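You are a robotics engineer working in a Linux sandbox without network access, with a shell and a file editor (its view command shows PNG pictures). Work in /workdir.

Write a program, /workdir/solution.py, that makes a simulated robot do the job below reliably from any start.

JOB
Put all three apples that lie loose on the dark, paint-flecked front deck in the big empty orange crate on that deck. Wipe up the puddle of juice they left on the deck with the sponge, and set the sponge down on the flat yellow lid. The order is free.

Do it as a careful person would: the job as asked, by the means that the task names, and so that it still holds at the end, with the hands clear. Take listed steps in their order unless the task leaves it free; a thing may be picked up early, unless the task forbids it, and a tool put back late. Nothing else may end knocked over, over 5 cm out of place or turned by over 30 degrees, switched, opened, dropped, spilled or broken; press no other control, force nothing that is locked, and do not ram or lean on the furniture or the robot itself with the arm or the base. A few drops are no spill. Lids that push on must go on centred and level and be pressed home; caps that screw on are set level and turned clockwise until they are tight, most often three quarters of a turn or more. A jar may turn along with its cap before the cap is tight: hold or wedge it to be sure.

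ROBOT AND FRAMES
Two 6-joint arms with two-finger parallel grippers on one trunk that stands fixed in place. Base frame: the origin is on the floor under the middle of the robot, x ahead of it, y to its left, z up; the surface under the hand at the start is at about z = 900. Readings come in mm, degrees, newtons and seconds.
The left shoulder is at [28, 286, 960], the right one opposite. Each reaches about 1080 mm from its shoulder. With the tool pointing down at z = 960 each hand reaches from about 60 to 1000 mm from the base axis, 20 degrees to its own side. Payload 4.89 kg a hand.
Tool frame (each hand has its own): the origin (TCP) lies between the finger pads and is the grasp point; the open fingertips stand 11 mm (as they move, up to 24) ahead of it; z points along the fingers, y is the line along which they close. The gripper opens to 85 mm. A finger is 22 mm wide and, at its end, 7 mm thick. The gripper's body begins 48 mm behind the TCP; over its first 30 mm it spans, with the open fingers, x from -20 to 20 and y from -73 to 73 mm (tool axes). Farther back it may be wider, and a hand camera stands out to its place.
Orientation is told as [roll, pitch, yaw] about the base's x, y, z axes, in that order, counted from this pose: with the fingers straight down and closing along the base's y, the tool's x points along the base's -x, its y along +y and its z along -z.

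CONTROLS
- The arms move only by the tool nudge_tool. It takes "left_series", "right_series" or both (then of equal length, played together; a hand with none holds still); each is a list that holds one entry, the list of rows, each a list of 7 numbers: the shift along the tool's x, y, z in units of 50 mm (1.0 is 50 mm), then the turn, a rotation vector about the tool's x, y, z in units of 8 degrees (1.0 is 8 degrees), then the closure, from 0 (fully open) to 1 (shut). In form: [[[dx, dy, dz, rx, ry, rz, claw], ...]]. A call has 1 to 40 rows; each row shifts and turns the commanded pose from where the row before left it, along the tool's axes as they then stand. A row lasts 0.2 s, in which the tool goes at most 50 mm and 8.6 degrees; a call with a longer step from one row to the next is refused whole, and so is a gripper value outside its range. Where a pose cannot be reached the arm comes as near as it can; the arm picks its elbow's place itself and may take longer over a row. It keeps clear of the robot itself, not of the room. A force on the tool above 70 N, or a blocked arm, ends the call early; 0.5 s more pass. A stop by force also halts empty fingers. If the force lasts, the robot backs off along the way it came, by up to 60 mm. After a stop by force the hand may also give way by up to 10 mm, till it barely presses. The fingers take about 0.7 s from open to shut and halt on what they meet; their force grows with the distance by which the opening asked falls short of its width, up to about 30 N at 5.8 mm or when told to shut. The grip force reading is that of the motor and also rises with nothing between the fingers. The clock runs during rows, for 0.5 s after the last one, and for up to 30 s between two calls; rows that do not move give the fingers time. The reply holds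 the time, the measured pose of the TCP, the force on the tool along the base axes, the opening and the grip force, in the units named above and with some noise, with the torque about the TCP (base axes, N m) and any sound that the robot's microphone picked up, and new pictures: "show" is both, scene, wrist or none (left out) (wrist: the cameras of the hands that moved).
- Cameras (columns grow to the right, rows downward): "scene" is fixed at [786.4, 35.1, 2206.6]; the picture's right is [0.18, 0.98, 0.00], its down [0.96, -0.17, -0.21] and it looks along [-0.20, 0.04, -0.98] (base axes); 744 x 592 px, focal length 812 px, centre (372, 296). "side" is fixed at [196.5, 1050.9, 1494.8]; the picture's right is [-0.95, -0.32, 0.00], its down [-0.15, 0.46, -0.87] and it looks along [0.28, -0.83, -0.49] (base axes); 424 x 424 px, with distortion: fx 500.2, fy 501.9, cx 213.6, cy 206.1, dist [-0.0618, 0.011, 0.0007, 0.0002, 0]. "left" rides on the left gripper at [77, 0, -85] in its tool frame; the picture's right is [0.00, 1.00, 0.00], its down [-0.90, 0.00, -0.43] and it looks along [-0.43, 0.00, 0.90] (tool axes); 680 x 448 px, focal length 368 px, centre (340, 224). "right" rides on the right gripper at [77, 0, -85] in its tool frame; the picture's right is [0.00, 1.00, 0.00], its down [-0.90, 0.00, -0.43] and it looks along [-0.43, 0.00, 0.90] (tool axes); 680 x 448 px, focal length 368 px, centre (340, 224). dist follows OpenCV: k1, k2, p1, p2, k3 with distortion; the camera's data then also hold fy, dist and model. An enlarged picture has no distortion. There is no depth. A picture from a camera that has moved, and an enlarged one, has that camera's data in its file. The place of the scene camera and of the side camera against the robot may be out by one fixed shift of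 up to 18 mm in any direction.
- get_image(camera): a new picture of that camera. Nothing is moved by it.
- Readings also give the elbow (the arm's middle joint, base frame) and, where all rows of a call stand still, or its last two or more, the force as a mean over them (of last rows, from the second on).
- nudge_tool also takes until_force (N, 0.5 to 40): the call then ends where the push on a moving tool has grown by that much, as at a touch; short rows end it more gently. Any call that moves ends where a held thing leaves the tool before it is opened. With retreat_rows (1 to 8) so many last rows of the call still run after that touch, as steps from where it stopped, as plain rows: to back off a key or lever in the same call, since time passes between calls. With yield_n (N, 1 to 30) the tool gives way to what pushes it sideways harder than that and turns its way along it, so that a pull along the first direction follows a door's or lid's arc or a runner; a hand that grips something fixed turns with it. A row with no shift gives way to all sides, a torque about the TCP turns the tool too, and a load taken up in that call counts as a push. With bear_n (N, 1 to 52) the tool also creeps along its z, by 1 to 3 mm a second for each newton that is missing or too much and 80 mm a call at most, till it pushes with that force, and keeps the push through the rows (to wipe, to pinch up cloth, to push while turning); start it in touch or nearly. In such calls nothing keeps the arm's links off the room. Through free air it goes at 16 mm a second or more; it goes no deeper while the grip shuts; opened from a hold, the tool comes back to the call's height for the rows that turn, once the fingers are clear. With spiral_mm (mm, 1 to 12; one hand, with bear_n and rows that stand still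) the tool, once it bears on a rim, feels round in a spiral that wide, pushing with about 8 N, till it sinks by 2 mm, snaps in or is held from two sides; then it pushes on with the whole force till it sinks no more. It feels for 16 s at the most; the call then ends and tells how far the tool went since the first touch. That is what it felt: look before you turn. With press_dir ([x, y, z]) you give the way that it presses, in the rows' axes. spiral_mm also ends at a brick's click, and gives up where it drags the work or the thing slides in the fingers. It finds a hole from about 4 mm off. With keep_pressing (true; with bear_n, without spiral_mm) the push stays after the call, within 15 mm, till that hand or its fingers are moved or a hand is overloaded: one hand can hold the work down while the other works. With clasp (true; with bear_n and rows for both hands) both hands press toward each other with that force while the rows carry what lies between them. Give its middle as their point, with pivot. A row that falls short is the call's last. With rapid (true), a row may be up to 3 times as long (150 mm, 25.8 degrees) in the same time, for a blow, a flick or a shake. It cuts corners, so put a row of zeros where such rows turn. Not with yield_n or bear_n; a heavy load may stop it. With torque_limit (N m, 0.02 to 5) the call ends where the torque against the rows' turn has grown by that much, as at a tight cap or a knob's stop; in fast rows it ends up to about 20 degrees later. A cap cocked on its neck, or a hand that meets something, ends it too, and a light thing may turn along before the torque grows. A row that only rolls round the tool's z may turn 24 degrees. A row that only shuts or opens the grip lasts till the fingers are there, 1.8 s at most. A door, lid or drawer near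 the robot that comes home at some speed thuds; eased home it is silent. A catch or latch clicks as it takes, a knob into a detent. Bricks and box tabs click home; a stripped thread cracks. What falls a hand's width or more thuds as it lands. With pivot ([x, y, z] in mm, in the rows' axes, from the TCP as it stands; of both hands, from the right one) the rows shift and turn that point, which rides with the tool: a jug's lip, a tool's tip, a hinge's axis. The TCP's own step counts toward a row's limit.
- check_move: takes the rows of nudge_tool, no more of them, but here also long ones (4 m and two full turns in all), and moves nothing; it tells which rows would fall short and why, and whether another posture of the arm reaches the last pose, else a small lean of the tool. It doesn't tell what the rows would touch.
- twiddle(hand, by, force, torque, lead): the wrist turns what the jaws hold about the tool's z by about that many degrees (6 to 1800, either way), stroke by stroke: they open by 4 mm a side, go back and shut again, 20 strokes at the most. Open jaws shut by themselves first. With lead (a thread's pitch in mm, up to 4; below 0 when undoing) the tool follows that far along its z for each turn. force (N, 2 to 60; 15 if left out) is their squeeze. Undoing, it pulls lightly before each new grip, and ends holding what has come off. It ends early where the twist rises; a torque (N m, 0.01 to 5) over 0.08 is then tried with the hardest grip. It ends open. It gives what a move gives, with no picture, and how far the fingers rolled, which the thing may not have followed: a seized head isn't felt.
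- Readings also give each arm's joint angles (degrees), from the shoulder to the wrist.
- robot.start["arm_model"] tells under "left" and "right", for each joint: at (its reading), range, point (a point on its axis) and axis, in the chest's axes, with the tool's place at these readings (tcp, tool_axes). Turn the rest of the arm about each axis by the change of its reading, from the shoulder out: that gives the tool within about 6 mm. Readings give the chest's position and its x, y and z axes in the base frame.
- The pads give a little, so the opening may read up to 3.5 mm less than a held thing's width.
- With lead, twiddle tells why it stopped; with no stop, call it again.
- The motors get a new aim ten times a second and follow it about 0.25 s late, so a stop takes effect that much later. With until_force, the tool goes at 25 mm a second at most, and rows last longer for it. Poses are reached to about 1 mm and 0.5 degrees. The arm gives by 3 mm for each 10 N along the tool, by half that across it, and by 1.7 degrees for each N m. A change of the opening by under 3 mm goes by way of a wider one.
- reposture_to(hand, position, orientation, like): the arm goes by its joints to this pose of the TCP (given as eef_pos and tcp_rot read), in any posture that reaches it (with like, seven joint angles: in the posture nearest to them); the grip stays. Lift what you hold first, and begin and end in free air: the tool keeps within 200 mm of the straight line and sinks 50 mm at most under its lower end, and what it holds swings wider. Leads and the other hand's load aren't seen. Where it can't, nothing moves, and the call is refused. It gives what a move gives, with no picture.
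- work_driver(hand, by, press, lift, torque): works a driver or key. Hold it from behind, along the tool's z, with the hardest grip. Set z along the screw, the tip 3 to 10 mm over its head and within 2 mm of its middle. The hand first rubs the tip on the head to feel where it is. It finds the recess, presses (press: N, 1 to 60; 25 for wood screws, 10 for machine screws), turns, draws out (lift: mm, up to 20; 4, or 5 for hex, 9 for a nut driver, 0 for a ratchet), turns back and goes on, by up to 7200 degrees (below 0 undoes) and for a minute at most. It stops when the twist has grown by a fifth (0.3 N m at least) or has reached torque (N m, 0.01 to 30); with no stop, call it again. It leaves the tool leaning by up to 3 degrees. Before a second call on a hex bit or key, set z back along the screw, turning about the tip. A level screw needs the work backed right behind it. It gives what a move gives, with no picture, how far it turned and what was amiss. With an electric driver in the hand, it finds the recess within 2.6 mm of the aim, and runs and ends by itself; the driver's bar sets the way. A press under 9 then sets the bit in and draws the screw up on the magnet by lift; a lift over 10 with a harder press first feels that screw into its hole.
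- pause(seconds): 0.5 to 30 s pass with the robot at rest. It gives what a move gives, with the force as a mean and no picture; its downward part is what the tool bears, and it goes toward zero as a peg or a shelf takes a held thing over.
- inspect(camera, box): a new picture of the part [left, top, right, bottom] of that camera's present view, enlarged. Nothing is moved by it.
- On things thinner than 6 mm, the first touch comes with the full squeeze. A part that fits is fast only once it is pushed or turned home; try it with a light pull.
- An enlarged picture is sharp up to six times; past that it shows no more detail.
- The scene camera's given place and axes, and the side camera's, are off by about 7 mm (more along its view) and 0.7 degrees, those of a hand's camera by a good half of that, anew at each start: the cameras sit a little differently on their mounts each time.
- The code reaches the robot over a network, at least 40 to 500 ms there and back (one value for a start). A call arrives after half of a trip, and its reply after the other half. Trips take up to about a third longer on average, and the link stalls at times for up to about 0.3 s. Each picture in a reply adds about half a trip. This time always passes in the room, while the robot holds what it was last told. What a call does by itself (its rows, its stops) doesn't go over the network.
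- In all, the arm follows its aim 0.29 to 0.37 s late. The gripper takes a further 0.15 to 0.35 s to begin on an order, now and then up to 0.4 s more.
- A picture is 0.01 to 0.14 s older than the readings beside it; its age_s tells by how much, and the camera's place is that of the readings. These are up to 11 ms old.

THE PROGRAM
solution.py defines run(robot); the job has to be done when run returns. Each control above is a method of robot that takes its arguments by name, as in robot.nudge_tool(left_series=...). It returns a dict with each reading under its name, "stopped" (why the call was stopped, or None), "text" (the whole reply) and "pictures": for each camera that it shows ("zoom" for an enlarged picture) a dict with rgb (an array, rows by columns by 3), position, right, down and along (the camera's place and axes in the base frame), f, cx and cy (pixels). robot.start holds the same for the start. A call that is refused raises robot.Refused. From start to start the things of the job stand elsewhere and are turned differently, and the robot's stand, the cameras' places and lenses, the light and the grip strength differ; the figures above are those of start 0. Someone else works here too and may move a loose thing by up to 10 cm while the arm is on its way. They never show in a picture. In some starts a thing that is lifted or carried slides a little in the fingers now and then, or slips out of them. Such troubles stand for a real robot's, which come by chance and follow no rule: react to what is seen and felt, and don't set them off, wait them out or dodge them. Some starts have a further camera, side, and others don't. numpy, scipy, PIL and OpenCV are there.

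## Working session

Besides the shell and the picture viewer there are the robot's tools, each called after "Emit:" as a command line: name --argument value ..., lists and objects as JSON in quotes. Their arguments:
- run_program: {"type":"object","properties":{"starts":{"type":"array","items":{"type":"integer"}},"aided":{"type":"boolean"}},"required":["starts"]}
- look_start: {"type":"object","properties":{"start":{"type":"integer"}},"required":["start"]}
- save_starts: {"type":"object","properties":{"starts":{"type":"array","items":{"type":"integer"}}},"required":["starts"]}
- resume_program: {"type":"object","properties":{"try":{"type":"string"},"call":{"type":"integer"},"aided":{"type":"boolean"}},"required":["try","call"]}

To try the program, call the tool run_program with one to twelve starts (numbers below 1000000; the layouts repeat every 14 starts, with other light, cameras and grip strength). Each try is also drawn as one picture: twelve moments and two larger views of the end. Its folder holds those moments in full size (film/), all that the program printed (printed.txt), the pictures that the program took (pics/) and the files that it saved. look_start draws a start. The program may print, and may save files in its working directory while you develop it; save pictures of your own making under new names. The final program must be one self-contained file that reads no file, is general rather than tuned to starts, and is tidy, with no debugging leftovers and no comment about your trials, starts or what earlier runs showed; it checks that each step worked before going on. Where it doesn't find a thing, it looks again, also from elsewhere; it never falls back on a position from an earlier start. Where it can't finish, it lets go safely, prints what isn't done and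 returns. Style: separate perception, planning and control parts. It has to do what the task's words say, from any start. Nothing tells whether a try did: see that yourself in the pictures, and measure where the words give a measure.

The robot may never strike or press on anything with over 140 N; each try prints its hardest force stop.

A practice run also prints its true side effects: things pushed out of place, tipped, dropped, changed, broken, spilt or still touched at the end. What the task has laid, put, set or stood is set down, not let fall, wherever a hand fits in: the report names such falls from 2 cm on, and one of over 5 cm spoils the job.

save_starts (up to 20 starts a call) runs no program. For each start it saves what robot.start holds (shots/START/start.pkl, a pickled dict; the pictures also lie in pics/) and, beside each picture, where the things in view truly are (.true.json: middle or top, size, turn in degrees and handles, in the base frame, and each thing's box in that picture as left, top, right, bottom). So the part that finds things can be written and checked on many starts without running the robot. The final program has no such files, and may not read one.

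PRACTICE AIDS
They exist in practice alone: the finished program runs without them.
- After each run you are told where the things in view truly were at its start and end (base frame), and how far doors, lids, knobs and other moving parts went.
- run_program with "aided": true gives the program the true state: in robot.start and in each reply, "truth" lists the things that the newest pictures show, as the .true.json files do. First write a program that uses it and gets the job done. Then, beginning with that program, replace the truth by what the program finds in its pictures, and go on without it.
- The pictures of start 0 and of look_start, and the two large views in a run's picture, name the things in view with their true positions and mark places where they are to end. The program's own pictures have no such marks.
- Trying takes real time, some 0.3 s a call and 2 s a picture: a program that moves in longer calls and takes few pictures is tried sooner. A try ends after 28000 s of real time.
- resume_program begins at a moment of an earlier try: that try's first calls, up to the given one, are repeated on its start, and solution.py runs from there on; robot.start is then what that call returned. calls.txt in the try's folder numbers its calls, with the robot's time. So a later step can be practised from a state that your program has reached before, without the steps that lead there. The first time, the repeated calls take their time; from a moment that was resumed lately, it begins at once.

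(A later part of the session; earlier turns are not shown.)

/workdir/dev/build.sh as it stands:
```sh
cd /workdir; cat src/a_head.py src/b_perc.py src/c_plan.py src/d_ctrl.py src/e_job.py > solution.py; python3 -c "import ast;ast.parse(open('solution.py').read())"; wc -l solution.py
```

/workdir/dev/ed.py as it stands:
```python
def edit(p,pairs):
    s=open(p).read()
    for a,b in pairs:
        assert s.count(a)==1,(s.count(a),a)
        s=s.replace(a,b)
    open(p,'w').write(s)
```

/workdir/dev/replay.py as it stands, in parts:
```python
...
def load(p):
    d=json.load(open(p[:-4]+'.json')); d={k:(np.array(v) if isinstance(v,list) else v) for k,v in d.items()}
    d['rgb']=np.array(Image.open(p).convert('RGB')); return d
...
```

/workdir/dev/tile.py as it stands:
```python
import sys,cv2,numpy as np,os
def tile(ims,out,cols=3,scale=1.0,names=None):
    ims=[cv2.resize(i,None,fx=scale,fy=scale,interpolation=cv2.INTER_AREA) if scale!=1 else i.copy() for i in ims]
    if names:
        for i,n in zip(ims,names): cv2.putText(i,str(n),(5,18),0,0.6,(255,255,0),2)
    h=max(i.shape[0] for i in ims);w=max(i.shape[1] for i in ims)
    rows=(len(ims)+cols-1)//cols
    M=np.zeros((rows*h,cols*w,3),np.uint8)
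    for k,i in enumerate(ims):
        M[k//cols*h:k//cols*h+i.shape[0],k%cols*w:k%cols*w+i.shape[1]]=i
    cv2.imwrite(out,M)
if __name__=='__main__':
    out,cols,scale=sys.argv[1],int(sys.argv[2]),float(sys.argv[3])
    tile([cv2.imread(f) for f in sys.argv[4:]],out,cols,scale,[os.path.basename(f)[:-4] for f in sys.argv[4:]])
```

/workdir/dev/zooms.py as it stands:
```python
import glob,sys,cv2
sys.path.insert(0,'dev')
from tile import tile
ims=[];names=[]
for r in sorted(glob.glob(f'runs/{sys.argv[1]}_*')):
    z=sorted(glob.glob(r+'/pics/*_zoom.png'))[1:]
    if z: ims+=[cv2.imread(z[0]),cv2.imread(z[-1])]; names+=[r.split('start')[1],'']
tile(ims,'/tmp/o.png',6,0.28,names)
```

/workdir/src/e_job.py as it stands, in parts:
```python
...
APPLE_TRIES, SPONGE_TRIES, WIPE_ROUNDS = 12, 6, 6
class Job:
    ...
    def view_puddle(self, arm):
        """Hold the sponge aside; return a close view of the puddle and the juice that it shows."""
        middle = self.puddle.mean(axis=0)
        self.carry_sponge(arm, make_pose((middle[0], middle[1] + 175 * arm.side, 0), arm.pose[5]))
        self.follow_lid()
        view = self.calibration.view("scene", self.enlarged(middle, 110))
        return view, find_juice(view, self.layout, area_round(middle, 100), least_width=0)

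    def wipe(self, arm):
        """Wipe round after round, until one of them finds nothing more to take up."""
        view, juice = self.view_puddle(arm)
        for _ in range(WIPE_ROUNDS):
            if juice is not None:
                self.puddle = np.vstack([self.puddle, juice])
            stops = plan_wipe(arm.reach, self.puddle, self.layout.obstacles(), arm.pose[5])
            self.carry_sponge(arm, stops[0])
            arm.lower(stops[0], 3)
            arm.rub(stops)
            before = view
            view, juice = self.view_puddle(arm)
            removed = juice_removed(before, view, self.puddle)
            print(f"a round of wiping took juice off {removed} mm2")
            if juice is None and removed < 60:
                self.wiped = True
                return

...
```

View /tmp/o.png

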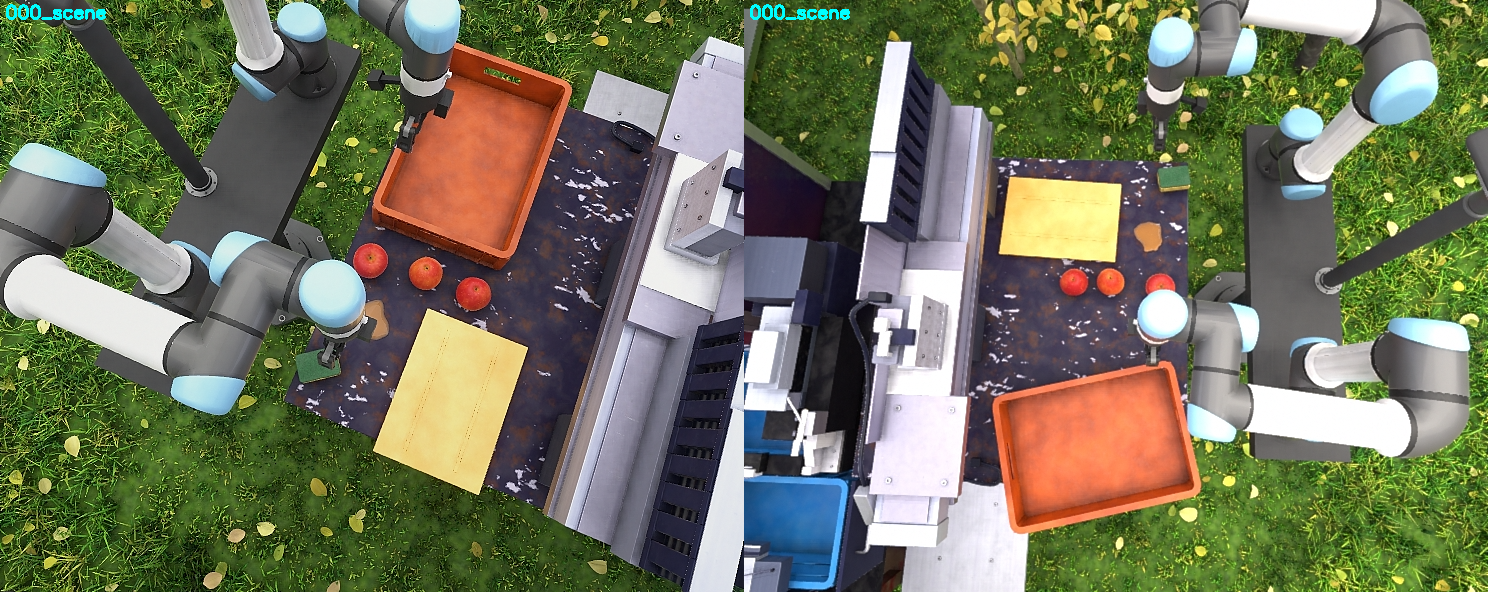

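```bash
cd /workdir; cat > /tmp/cams.py <<'EOF'
import json,glob,pickle,numpy as np
J=pickle.load(open('/tmp/juice.pkl','rb'))
REF={k:np.median([c[0][3:] for s,c in J if s%14==k],axis=0) for k in range(14)}
R=[]
for d in glob.glob('shots/*'):
    s=int(d[6:]); p=np.array(json.load(open(d+'/pics/000_scene.json'))['position']); v=p-np.r_[REF[s%14],900]
    R.append((s,np.degrees(np.arctan2(v[1],v[0])),np.degrees(np.arctan2(np.hypot(*v[:2]),v[2])),v[2],v[0]/v[2],v[1]/v[2]))
R=np.array(R); np.set_printoptions(precision=2,suppress=True)
print(np.percentile(R[:,2],[0,50,100]),np.percentile(R[:,3],[0,50,100]))
print(R[np.argsort(R[:,5])][:14]); print(R[np.argsort(R[:,4]+R[:,5])][:12])
EOF
python3 /tmp/cams.py
```

```text
[ 2.88 16.71 30.24] [1170.7  1252.05 1324.2 ]
[[2053.    -72.07    9.55 1197.3     0.05   -0.16]
 [2069.    -45.55   11.64 1205.3     0.14   -0.15]
 [2056.    -47.33   11.21 1238.9     0.13   -0.15]
 [  63.    -27.62   12.62 1182.1     0.2    -0.1 ]
 [  43.    -38.46    9.35 1214.6     0.13   -0.1 ]
 [  81.    -29.61   10.4  1224.2     0.16   -0.09]
 [  13.    -20.49   13.73 1186.9     0.23   -0.09]
 [2050.    -24.83    8.12 1252.5     0.13   -0.06]
 [  97.    -81.67    3.35 1224.2     0.01   -0.06]
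 [  14.     -7.93   13.28 1271.1     0.23   -0.03]
 [  38.    -26.2     4.19 1241.8     0.07   -0.03]
 [  41.    -15.78    6.28 1229.5     0.11   -0.03]
 [  19.    -18.25    4.55 1258.8     0.08   -0.02]
 [2028.    -10.15    7.04 1292.      0.12   -0.02]]
[[2053.    -72.07    9.55 1197.3     0.05   -0.16]
 [  78.    152.66   10.7  1205.2    -0.17    0.09]
 [  97.    -81.67    3.35 1224.2     0.01   -0.06]
 [  23.    141.99    7.29 1262.4    -0.1     0.08]
 [2056.    -47.33   11.21 1238.9     0.13   -0.15]
 [2069.    -45.55   11.64 1205.3     0.14   -0.15]
 [  43.    -38.46    9.35 1214.6     0.13   -0.1 ]
 [2045.    -17.43    2.88 1255.3     0.05   -0.02]
 [  38.    -26.2     4.19 1241.8     0.07   -0.03]
 [2029.    117.41    6.63 1256.5    -0.05    0.1 ]
 [  19.    -18.25    4.55 1258.8     0.08   -0.02]
 [2014.    116.54    8.16 1324.2    -0.06    0.13]]
```

Emit:
run_program --starts '[2053,2069,2056,97,78,2061]'

```text
start 2053: the program ran to its end; ended at 261 s after 126 calls; force stops 0; side effects: none; picture: runs/021_start2053/film.png
truly, at the start (base frame, mm): apple middle [445.0, -75.0, 938.0], turned -6.0 degrees; crate middle [575.0, 272.0, 950.0], turned 90.0 degrees; apple middle [577.0, -50.0, 936.0], turned 90.0 degrees; apple middle [701.0, -55.0, 936.0], turned 91.0 degrees; sponge middle [425.0, -345.0, 916.0]; crate lid middle [739.0, -299.0, 907.0], turned -90.0 degrees
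truly, at the end (base frame, mm): apple middle [579.0, 271.0, 945.0], turned -6.0 degrees; crate middle [575.0, 272.0, 950.0], turned 90.0 degrees; apple middle [549.0, 396.0, 943.0], turned 91.0 degrees; apple middle [651.0, 170.0, 943.0], turned 31.0 degrees; sponge middle [739.0, -299.0, 930.0]; crate lid middle [739.0, -299.0, 907.0], turned -90.0 degrees
an apple is set down in the crate
an apple is set down in the crate
an apple is set down in the crate
a round of wiping took juice off 7199 mm2
a round of wiping took juice off 6311 mm2
a round of wiping took juice off 0 mm2
the sponge is set down on the lid
the job is done

start 2069: the program ran to its end; ended at 281 s after 120 calls; force stops 0; side effects: none; picture: runs/021_start2069/film.png
truly, at the start (base frame, mm): apple middle [500.0, 0.0, 938.0], turned 90.0 degrees; crate middle [611.0, 317.0, 950.0], turned 2.0 degrees; apple middle [612.0, 0.0, 936.0], turned -85.0 degrees; apple middle [714.0, 18.0, 936.0], turned 99.0 degrees; sponge middle [582.0, -341.0, 916.0]; crate lid middle [817.0, -254.0, 907.0], turned -80.0 degrees
truly, at the end (base frame, mm): apple middle [610.0, 321.0, 945.0], turned 90.0 degrees; crate middle [611.0, 317.0, 950.0], turned 2.0 degrees; apple middle [739.0, 324.0, 943.0], turned -85.0 degrees; apple middle [510.0, 391.0, 943.0], turned -171.0 degrees; sponge middle [818.0, -255.0, 930.0]; crate lid middle [817.0, -254.0, 907.0], turned -80.0 degrees
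an apple is set down in the crate
an apple is set down in the crate
an apple is set down in the crate
a round of wiping took juice off 7052 mm2
a round of wiping took juice off 5737 mm2
a round of wiping took juice off 0 mm2
the sponge is set down on the lid
the job is done

start 2056: the program ran to its end; ended at 254 s after 119 calls; force stops 0; side effects: none; picture: runs/021_start2056/film.png
truly, at the start (base frame, mm): apple middle [469.0, 36.0, 938.0], turned -156.0 degrees; crate middle [613.0, 391.0, 950.0], turned -84.0 degrees; apple middle [627.0, 0.0, 936.0], turned 90.0 degrees; apple middle [745.0, 26.0, 936.0], turned 117.0 degrees; sponge middle [558.0, -352.0, 916.0]; crate lid middle [824.0, -258.0, 907.0], turned 87.0 degrees
truly, at the end (base frame, mm): apple middle [610.0, 394.0, 945.0], turned -157.0 degrees; crate middle [613.0, 391.0, 950.0], turned -84.0 degrees; apple middle [674.0, 502.0, 943.0], turned 60.0 degrees; apple middle [697.0, 304.0, 943.0], turned 88.0 degrees; sponge middle [824.0, -257.0, 930.0]; crate lid middle [824.0, -258.0, 907.0], turned 87.0 degrees
an apple is set down in the crate
an apple is set down in the crate
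an apple is set down in the crate
a round of wiping took juice off 7039 mm2
a round of wiping took juice off 6293 mm2
a round of wiping took juice off 0 mm2
the sponge is set down on the lid
the job is done

start 97: the program ran to its end; ended at 255 s after 120 calls; force stops 0; side effects: none; picture: runs/021_start97/film.png
truly, at the start (base frame, mm): apple middle [503.0, 32.0, 938.0], turned 4.0 degrees; crate middle [625.0, 372.0, 950.0], turned 90.0 degrees; apple middle [627.0, 50.0, 936.0], turned 90.0 degrees; apple middle [769.0, 60.0, 936.0], turned 90.0 degrees; sponge middle [598.0, -290.0, 916.0]; crate lid middle [790.0, -180.0, 907.0], turned 90.0 degrees
truly, at the end (base frame, mm): apple middle [624.0, 378.0, 945.0], turned 3.0 degrees; crate middle [625.0, 372.0, 950.0], turned 90.0 degrees; apple middle [600.0, 501.0, 943.0], turned 90.0 degrees; apple middle [700.0, 275.0, 943.0], turned 30.0 degrees; sponge middle [790.0, -181.0, 930.0]; crate lid middle [790.0, -180.0, 907.0], turned 90.0 degrees
an apple is set down in the crate
an apple is set down in the crate
an apple is set down in the crate
a round of wiping took juice off 7050 mm2
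a round of wiping took juice off 6225 mm2
a round of wiping took juice off 0 mm2
the sponge is set down on the lid
the job is done

start 78: the program ran to its end; ended at 251 s after 119 calls; force stops 0; side effects: none; picture: runs/021_start78/film.png
truly, at the start (base frame, mm): apple middle [514.0, 52.0, 938.0], turned -100.0 degrees; crate middle [625.0, 372.0, 950.0], turned 90.0 degrees; apple middle [627.0, 50.0, 936.0], turned 90.0 degrees; apple middle [769.0, 60.0, 936.0], turned 90.0 degrees; sponge middle [519.0, -241.0, 916.0]; crate lid middle [801.0, -154.0, 907.0], turned 177.0 degrees
truly, at the end (base frame, mm): apple middle [622.0, 373.0, 945.0], turned -100.0 degrees; crate middle [625.0, 372.0, 950.0], turned 90.0 degrees; apple middle [622.0, 500.0, 943.0], turned 90.0 degrees; apple middle [702.0, 272.0, 943.0], turned 30.0 degrees; sponge middle [802.0, -153.0, 930.0]; crate lid middle [801.0, -154.0, 907.0], turned 177.0 degrees
an apple is set down in the crate
an apple is set down in the crate
an apple is set down in the crate
a round of wiping took juice off 7057 mm2
a round of wiping took juice off 6047 mm2
a round of wiping took juice off 0 mm2
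the sponge is set down on the lid
the job is done

start 2061: the program ran to its end; ended at 260 s after 119 calls; force stops 0; side effects: none; picture: runs/021_start2061/film.png
truly, at the start (base frame, mm): apple middle [466.0, 73.0, 938.0], turned 79.0 degrees; crate middle [633.0, 506.0, 950.0], turned 14.0 degrees; apple middle [612.0, 56.0, 936.0], turned -160.0 degrees; apple middle [719.0, 60.0, 936.0], turned 90.0 degrees; sponge middle [427.0, -283.0, 916.0]; crate lid middle [771.0, -143.0, 907.0], turned 178.0 degrees
truly, at the end (base frame, mm): apple middle [632.0, 505.0, 945.0], turned 78.0 degrees; crate middle [633.0, 506.0, 950.0], turned 14.0 degrees; apple middle [745.0, 482.0, 943.0], turned -162.0 degrees; apple middle [554.0, 408.0, 943.0], turned 0.0 degrees; sponge middle [771.0, -145.0, 930.0]; crate lid middle [771.0, -143.0, 907.0], turned 178.0 degrees
an apple is set down in the crate
an apple is set down in the crate
an apple is set down in the crate
a round of wiping took juice off 7052 mm2
a round of wiping took juice off 6974 mm2
a round of wiping took juice off 0 mm2
the sponge is set down on the lid
the job is done
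```

```bash
cd /workdir; python3 dev/zooms.py 021; cp /tmp/o.png /tmp/z.png; python3 dev/tile.py /tmp/o.png 3 0.6 $(for s in 2053 2069 2056 97 78 2061; do ls runs/021_start$s/pics/*scene.png | tail -4 | head -1; done); sed -n '78,126p' runs/021_start2053/calls.txt | tr '\n' ';'
```

```text
78 169.2 s nudge_tool;79 170.9 s nudge_tool;80 171.0 s get_image;81 172.4 s nudge_tool;82 174.5 s nudge_tool;83 176.2 s nudge_tool;84 177.7 s nudge_tool;85 179.4 s nudge_tool;86 179.5 s get_image;87 180.0 s inspect;88 181.1 s nudge_tool;89 183.0 s nudge_tool;90 186.0 s nudge_tool;91 187.3 s nudge_tool;92 192.2 s nudge_tool;93 197.5 s nudge_tool;94 199.0 s nudge_tool;95 201.1 s nudge_tool;96 201.2 s get_image;97 201.8 s inspect;98 203.9 s nudge_tool;99 206.8 s nudge_tool;100 208.0 s nudge_tool;101 212.9 s nudge_tool;102 218.2 s nudge_tool;103 219.7 s nudge_tool;104 221.8 s nudge_tool;105 221.9 s get_image;106 222.4 s inspect;107 224.5 s nudge_tool;108 227.5 s nudge_tool;109 228.8 s nudge_tool;110 233.7 s nudge_tool;111 239.0 s nudge_tool;112 240.7 s nudge_tool;113 242.8 s nudge_tool;114 242.9 s get_image;115 243.4 s inspect;116 246.3 s nudge_tool;117 246.4 s get_image;118 249.2 s nudge_tool;119 250.3 s nudge_tool;120 252.2 s nudge_tool;121 253.9 s nudge_tool;122 255.4 s nudge_tool;123 257.9 s nudge_tool;124 258.1 s get_image;125 261.2 s nudge_tool;126 261.3 s get_image;
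```

View /tmp/z.png

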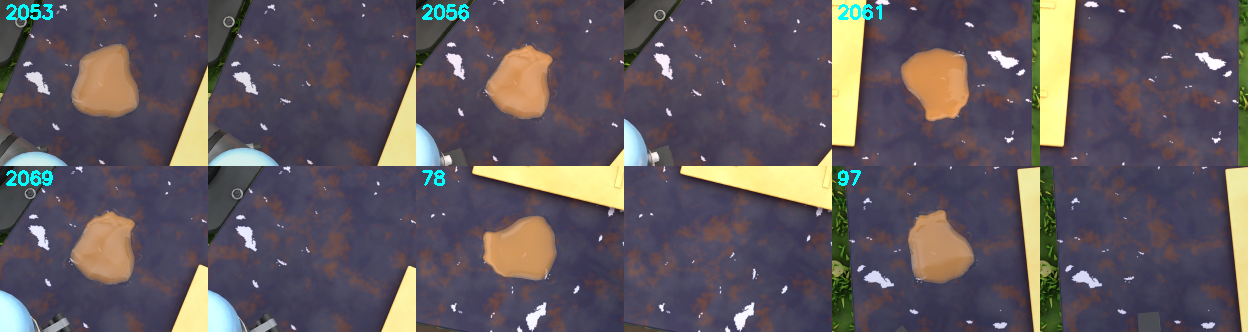

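View /tmp/o.png

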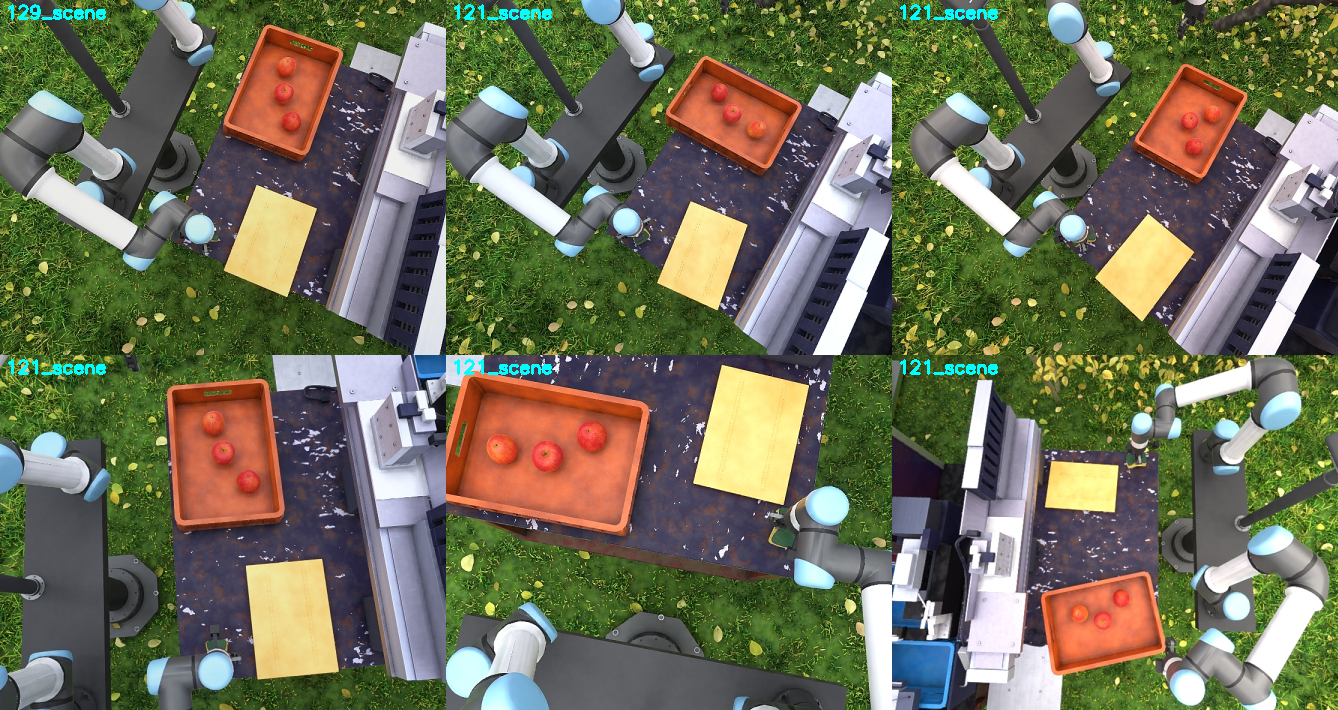

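```bash
cd /workdir; python3 - <<'EOF'
import sys; sys.path.insert(0,'dev')
from ed import edit
edit('src/e_job.py',[
('''        """Wipe round after round, until one of them finds nothing more to take up."""
        view, juice = self.view_puddle(arm)
        for _ in range(WIPE_ROUNDS):
''','''        """Wipe, then wipe again until a round finds nothing more to take up."""
        view, juice = self.view_puddle(arm)
        for repeat in range(WIPE_ROUNDS):
'''),
('            if juice is None and removed < 60:\n','            if repeat > 0 and juice is None and removed < 60:\n'),
])
EOF
sh dev/build.sh; awk 'length>100' solution.py; diff dev/clean_015.py solution.py; grep -n -i "open(\|pickle\|truth\|start [0-9]\|trial\|debug" solution.py; cp solution.py dev/clean_final.py
```

```text
1151 solution.py
1055c1055
<         """Wipe round after round, until one of them finds nothing more to take up."""
---
>         """Wipe, then wipe again until a round finds nothing more to take up."""
1057c1057
<         for _ in range(WIPE_ROUNDS):
---
>         for repeat in range(WIPE_ROUNDS):
1068c1068
<             if juice is None and removed < 60:
---
>             if repeat > 0 and juice is None and removed < 60:
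```

Emit:
run_program --starts '[611002,622133,633264,644395,655526,666657,677788,688919,700050,711181,722312,733443]'

```text
start 611002: the program ran to its end; ended at 252 s after 120 calls; force stops 0; side effects: none; picture: runs/022_start611002/film.png
truly, at the start (base frame, mm): apple middle [450.0, -1.0, 938.0], turned 90.0 degrees; crate middle [594.0, 402.0, 950.0], turned -171.0 degrees; apple middle [566.0, 27.0, 936.0], turned -166.0 degrees; apple middle [693.0, 15.0, 936.0], turned 175.0 degrees; sponge middle [568.0, -265.0, 916.0]; crate lid middle [820.0, -237.0, 907.0], turned 78.0 degrees
truly, at the end (base frame, mm): apple middle [594.0, 401.0, 945.0], turned 90.0 degrees; crate middle [594.0, 402.0, 950.0], turned -172.0 degrees; apple middle [722.0, 420.0, 943.0], turned -168.0 degrees; apple middle [485.0, 462.0, 943.0], turned 180.0 degrees; sponge middle [821.0, -238.0, 930.0]; crate lid middle [820.0, -237.0, 907.0], turned 78.0 degrees
an apple is set down in the crate
an apple is set down in the crate
an apple is set down in the crate
a round of wiping took juice off 6993 mm2
a round of wiping took juice off 6647 mm2
a round of wiping took juice off 0 mm2
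the sponge is set down on the lid
the job is done

start 622133: the program ran to its end; ended at 279 s after 120 calls; force stops 0; side effects: none; picture: runs/022_start622133/film.png
truly, at the start (base frame, mm): apple middle [550.0, -51.0, 938.0], turned 90.0 degrees; crate middle [690.0, 353.0, 950.0], turned -18.0 degrees; apple middle [654.0, -48.0, 936.0], turned -2.0 degrees; apple middle [837.0, -15.0, 936.0], turned -174.0 degrees; sponge middle [601.0, -341.0, 916.0]; crate lid middle [840.0, -280.0, 907.0], turned 90.0 degrees
truly, at the end (base frame, mm): apple middle [688.0, 356.0, 945.0], turned 89.0 degrees; crate middle [690.0, 353.0, 950.0], turned -18.0 degrees; apple middle [808.0, 318.0, 943.0], turned -2.0 degrees; apple middle [573.0, 311.0, 943.0], turned 126.0 degrees; sponge middle [839.0, -285.0, 930.0]; crate lid middle [840.0, -280.0, 907.0], turned 90.0 degrees
an apple is set down in the crate
an apple is set down in the crate
an apple is set down in the crate
a round of wiping took juice off 6955 mm2
a round of wiping took juice off 7186 mm2
a round of wiping took juice off 0 mm2
the sponge is set down on the lid
the job is done

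start 633264: the program ran to its end; ended at 265 s after 120 calls; force stops 0; side effects: none; picture: runs/022_start633264/film.png
truly, at the start (base frame, mm): apple middle [500.0, 50.0, 938.0], turned 90.0 degrees; crate middle [639.0, 446.0, 950.0], turned -163.0 degrees; apple middle [624.0, 86.0, 936.0], turned 91.0 degrees; apple middle [745.0, 73.0, 936.0], turned 169.0 degrees; sponge middle [595.0, -279.0, 916.0]; crate lid middle [790.0, -180.0, 907.0], turned 90.0 degrees
truly, at the end (base frame, mm): apple middle [639.0, 449.0, 945.0], turned 89.0 degrees; crate middle [639.0, 446.0, 950.0], turned -163.0 degrees; apple middle [759.0, 483.0, 943.0], turned 91.0 degrees; apple middle [523.0, 490.0, 943.0], turned -160.0 degrees; sponge middle [791.0, -183.0, 930.0]; crate lid middle [790.0, -180.0, 907.0], turned 90.0 degrees
an apple is set down in the crate
an apple is set down in the crate
an apple is set down in the crate
a round of wiping took juice off 7052 mm2
a round of wiping took juice off 6767 mm2
a round of wiping took juice off 0 mm2
the sponge is set down on the lid
the job is done

start 644395: the program ran to its end; ended at 239 s after 119 calls; force stops 0; side effects: none; picture: runs/022_start644395/film.png
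truly, at the start (base frame, mm): apple middle [466.0, 73.0, 938.0], turned 79.0 degrees; crate middle [633.0, 506.0, 950.0], turned 14.0 degrees; apple middle [612.0, 56.0, 936.0], turned -160.0 degrees; apple middle [719.0, 60.0, 936.0], turned 90.0 degrees; sponge middle [427.0, -283.0, 916.0]; crate lid middle [771.0, -143.0, 907.0], turned 178.0 degrees
truly, at the end (base frame, mm): apple middle [634.0, 508.0, 945.0], turned 79.0 degrees; crate middle [633.0, 506.0, 950.0], turned 14.0 degrees; apple middle [759.0, 535.0, 943.0], turned -160.0 degrees; apple middle [557.0, 411.0, 943.0], turned 0.0 degrees; sponge middle [773.0, -145.0, 930.0]; crate lid middle [771.0, -143.0, 907.0], turned 178.0 degrees
an apple is set down in the crate
an apple is set down in the crate
an apple is set down in the crate
a round of wiping took juice off 7035 mm2
a round of wiping took juice off 7303 mm2
a round of wiping took juice off 0 mm2
the sponge is set down on the lid
the job is done

start 655526: the program ran to its end; ended at 256 s after 119 calls; force stops 0; side effects: none; picture: runs/022_start655526/film.png
truly, at the start (base frame, mm): apple middle [500.0, -51.0, 938.0], turned 90.0 degrees; crate middle [632.0, 304.0, 950.0], turned 96.0 degrees; apple middle [642.0, -23.0, 936.0], turned -167.0 degrees; apple middle [794.0, -37.0, 936.0], turned -15.0 degrees; sponge middle [491.0, -396.0, 916.0]; crate lid middle [799.0, -305.0, 907.0], turned 0.0 degrees
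truly, at the end (base frame, mm): apple middle [632.0, 305.0, 945.0], turned 91.0 degrees; crate middle [632.0, 304.0, 950.0], turned 96.0 degrees; apple middle [644.0, 430.0, 943.0], turned -166.0 degrees; apple middle [692.0, 209.0, 943.0], turned 15.0 degrees; sponge middle [798.0, -307.0, 930.0]; crate lid middle [799.0, -305.0, 907.0], turned 0.0 degrees
an apple is set down in the crate
an apple is set down in the crate
an apple is set down in the crate
a round of wiping took juice off 7044 mm2
a round of wiping took juice off 6282 mm2
a round of wiping took juice off 0 mm2
the sponge is set down on the lid
the job is done

start 666657: the program ran to its end; ended at 264 s after 120 calls; force stops 0; side effects: none; picture: runs/022_start666657/film.png
truly, at the start (base frame, mm): apple middle [528.0, 35.0, 938.0], turned -51.0 degrees; crate middle [665.0, 384.0, 950.0], turned -4.0 degrees; apple middle [667.0, 27.0, 936.0], turned 49.0 degrees; apple middle [788.0, 11.0, 936.0], turned 180.0 degrees; sponge middle [553.0, -284.0, 916.0]; crate lid middle [885.0, -263.0, 907.0], turned 0.0 degrees
truly, at the end (base frame, mm): apple middle [667.0, 389.0, 945.0], turned -48.0 degrees; crate middle [665.0, 384.0, 950.0], turned -4.0 degrees; apple middle [790.0, 352.0, 943.0], turned 49.0 degrees; apple middle [563.0, 347.0, 943.0], turned 122.0 degrees; sponge middle [887.0, -263.0, 930.0]; crate lid middle [885.0, -263.0, 907.0], turned 0.0 degrees
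an apple is set down in the crate
an apple is set down in the crate
an apple is set down in the crate
a round of wiping took juice off 7170 mm2
a round of wiping took juice off 6529 mm2
a round of wiping took juice off 0 mm2
the sponge is set down on the lid
the job is done

start 677788: the program ran to its end; ended at 271 s after 119 calls; force stops 0; side effects: none; picture: runs/022_start677788/film.png
truly, at the start (base frame, mm): apple middle [484.0, -50.0, 938.0], turned 155.0 degrees; crate middle [601.0, 319.0, 950.0], turned -101.0 degrees; apple middle [606.0, -35.0, 936.0], turned 63.0 degrees; apple middle [736.0, -46.0, 936.0], turned -110.0 degrees; sponge middle [472.0, -327.0, 916.0]; crate lid middle [806.0, -291.0, 907.0], turned 92.0 degrees
truly, at the end (base frame, mm): apple middle [595.0, 313.0, 945.0], turned 155.0 degrees; crate middle [601.0, 319.0, 950.0], turned -101.0 degrees; apple middle [669.0, 401.0, 943.0], turned 63.0 degrees; apple middle [656.0, 203.0, 943.0], turned -140.0 degrees; sponge middle [809.0, -288.0, 930.0]; crate lid middle [806.0, -291.0, 907.0], turned 92.0 degrees
an apple is set down in the crate
an apple is set down in the crate
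an apple is set down in the crate
a round of wiping took juice off 7141 mm2
a round of wiping took juice off 6966 mm2
a round of wiping took juice off 0 mm2
the sponge is set down on the lid
the job is done

start 688919: the program ran to its end; ended at 261 s after 120 calls; force stops 0; side effects: none; picture: runs/022_start688919/film.png
truly, at the start (base frame, mm): apple middle [510.0, -24.0, 938.0], turned 5.0 degrees; crate middle [625.0, 322.0, 950.0], turned 90.0 degrees; apple middle [650.0, 13.0, 936.0], turned 163.0 degrees; apple middle [769.0, 10.0, 936.0], turned 90.0 degrees; sponge middle [543.0, -271.0, 916.0]; crate lid middle [790.0, -230.0, 907.0], turned 90.0 degrees
truly, at the end (base frame, mm): apple middle [624.0, 322.0, 945.0], turned 5.0 degrees; crate middle [625.0, 322.0, 950.0], turned 90.0 degrees; apple middle [648.0, 444.0, 943.0], turned -167.0 degrees; apple middle [700.0, 221.0, 943.0], turned 30.0 degrees; sponge middle [791.0, -230.0, 930.0]; crate lid middle [790.0, -230.0, 907.0], turned 90.0 degrees
an apple is set down in the crate
an apple is set down in the crate
an apple is set down in the crate
a round of wiping took juice off 7151 mm2
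a round of wiping took juice off 6480 mm2
a round of wiping took juice off 0 mm2
the sponge is set down on the lid
the job is done

start 700050: the program ran to its end; ended at 242 s after 119 calls; force stops 0; side effects: none; picture: runs/022_start700050/film.png
truly, at the start (base frame, mm): apple middle [514.0, 52.0, 938.0], turned -100.0 degrees; crate middle [625.0, 372.0, 950.0], turned 90.0 degrees; apple middle [627.0, 50.0, 936.0], turned 90.0 degrees; apple middle [769.0, 60.0, 936.0], turned 90.0 degrees; sponge middle [519.0, -241.0, 916.0]; crate lid middle [801.0, -154.0, 907.0], turned 177.0 degrees
truly, at the end (base frame, mm): apple middle [624.0, 369.0, 945.0], turned -100.0 degrees; crate middle [625.0, 372.0, 950.0], turned 90.0 degrees; apple middle [601.0, 495.0, 943.0], turned 91.0 degrees; apple middle [701.0, 270.0, 943.0], turned 0.0 degrees; sponge middle [801.0, -156.0, 930.0]; crate lid middle [801.0, -154.0, 907.0], turned 177.0 degrees
an apple is set down in the crate
an apple is set down in the crate
an apple is set down in the crate
a round of wiping took juice off 7051 mm2
a round of wiping took juice off 6574 mm2
a round of wiping took juice off 0 mm2
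the sponge is set down on the lid
the job is done

start 711181: the program ran to its end; ended at 272 s after 126 calls; force stops 0; side effects: none; picture: runs/022_start711181/film.png
truly, at the start (base frame, mm): apple middle [445.0, -75.0, 938.0], turned -6.0 degrees; crate middle [575.0, 272.0, 950.0], turned 90.0 degrees; apple middle [577.0, -50.0, 936.0], turned 90.0 degrees; apple middle [701.0, -55.0, 936.0], turned 91.0 degrees; sponge middle [425.0, -345.0, 916.0]; crate lid middle [739.0, -299.0, 907.0], turned -90.0 degrees
truly, at the end (base frame, mm): apple middle [575.0, 275.0, 945.0], turned -6.0 degrees; crate middle [575.0, 272.0, 950.0], turned 90.0 degrees; apple middle [547.0, 394.0, 943.0], turned 93.0 degrees; apple middle [653.0, 164.0, 943.0], turned 28.0 degrees; sponge middle [740.0, -301.0, 930.0]; crate lid middle [739.0, -299.0, 907.0], turned -90.0 degrees
an apple is set down in the crate
an apple is set down in the crate
an apple is set down in the crate
a round of wiping took juice off 7166 mm2
a round of wiping took juice off 6765 mm2
a round of wiping took juice off 0 mm2
the sponge is set down on the lid
the job is done

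start 722312: the program ran to its end; ended at 264 s after 120 calls; force stops 0; side effects: none; picture: runs/022_start722312/film.png
truly, at the start (base frame, mm): apple middle [491.0, -12.0, 938.0], turned -67.0 degrees; crate middle [625.0, 322.0, 950.0], turned 90.0 degrees; apple middle [612.0, 5.0, 936.0], turned -59.0 degrees; apple middle [769.0, 10.0, 936.0], turned 90.0 degrees; sponge middle [481.0, -303.0, 916.0]; crate lid middle [787.0, -247.0, 907.0], turned -90.0 degrees
truly, at the end (base frame, mm): apple middle [624.0, 321.0, 945.0], turned -67.0 degrees; crate middle [625.0, 322.0, 950.0], turned 90.0 degrees; apple middle [600.0, 474.0, 943.0], turned -59.0 degrees; apple middle [674.0, 194.0, 943.0], turned 0.0 degrees; sponge middle [788.0, -253.0, 930.0]; crate lid middle [787.0, -247.0, 907.0], turned -90.0 degrees
an apple is set down in the crate
an apple is set down in the crate
an apple is set down in the crate
a round of wiping took juice off 7054 mm2
a round of wiping took juice off 6992 mm2
a round of wiping took juice off 0 mm2
the sponge is set down on the lid
the job is done

start 733443: the program ran to its end; ended at 250 s after 120 calls; force stops 0; side effects: none; picture: runs/022_start733443/film.png
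truly, at the start (base frame, mm): apple middle [500.0, -1.0, 938.0], turned 90.0 degrees; crate middle [611.0, 317.0, 950.0], turned 2.0 degrees; apple middle [612.0, -1.0, 936.0], turned -85.0 degrees; apple middle [714.0, 18.0, 936.0], turned 99.0 degrees; sponge middle [582.0, -341.0, 916.0]; crate lid middle [817.0, -254.0, 907.0], turned -80.0 degrees
truly, at the end (base frame, mm): apple middle [612.0, 320.0, 945.0], turned 89.0 degrees; crate middle [611.0, 317.0, 950.0], turned 2.0 degrees; apple middle [742.0, 325.0, 943.0], turned -90.0 degrees; apple middle [512.0, 391.0, 943.0], turned -170.0 degrees; sponge middle [818.0, -256.0, 930.0]; crate lid middle [817.0, -254.0, 907.0], turned -80.0 degrees
an apple is set down in the crate
an apple is set down in the crate
an apple is set down in the crate
a round of wiping took juice off 7054 mm2
a round of wiping took juice off 6277 mm2
a round of wiping took juice off 0 mm2
the sponge is set down on the lid
the job is done
```

```bash
cd /workdir; cmp solution.py dev/clean_final.py && cmp solution.py runs/022_start733443/solution.py && echo same; python3 dev/zooms.py 022; cp /tmp/o.png /tmp/z.png; python3 dev/tile.py /tmp/o.png 4 0.45 $(for r in runs/022_*; do ls $r/pics/*scene.png | tail -1; done); ls runs/022_start711181/pics | grep png | head -20 | tr '\n' ' '
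```

```text
same
000_left.png 000_right.png 000_scene.png 000_side.png 004_left.png 006_left.png 009_left.png 012_left.png 014_left.png 017_left.png 021_right.png 023_right.png 026_right.png 028_zoom.png 029_scene.png 032_left.png 036_left.png 045_scene.png 053_scene.png 056_left.png 
```

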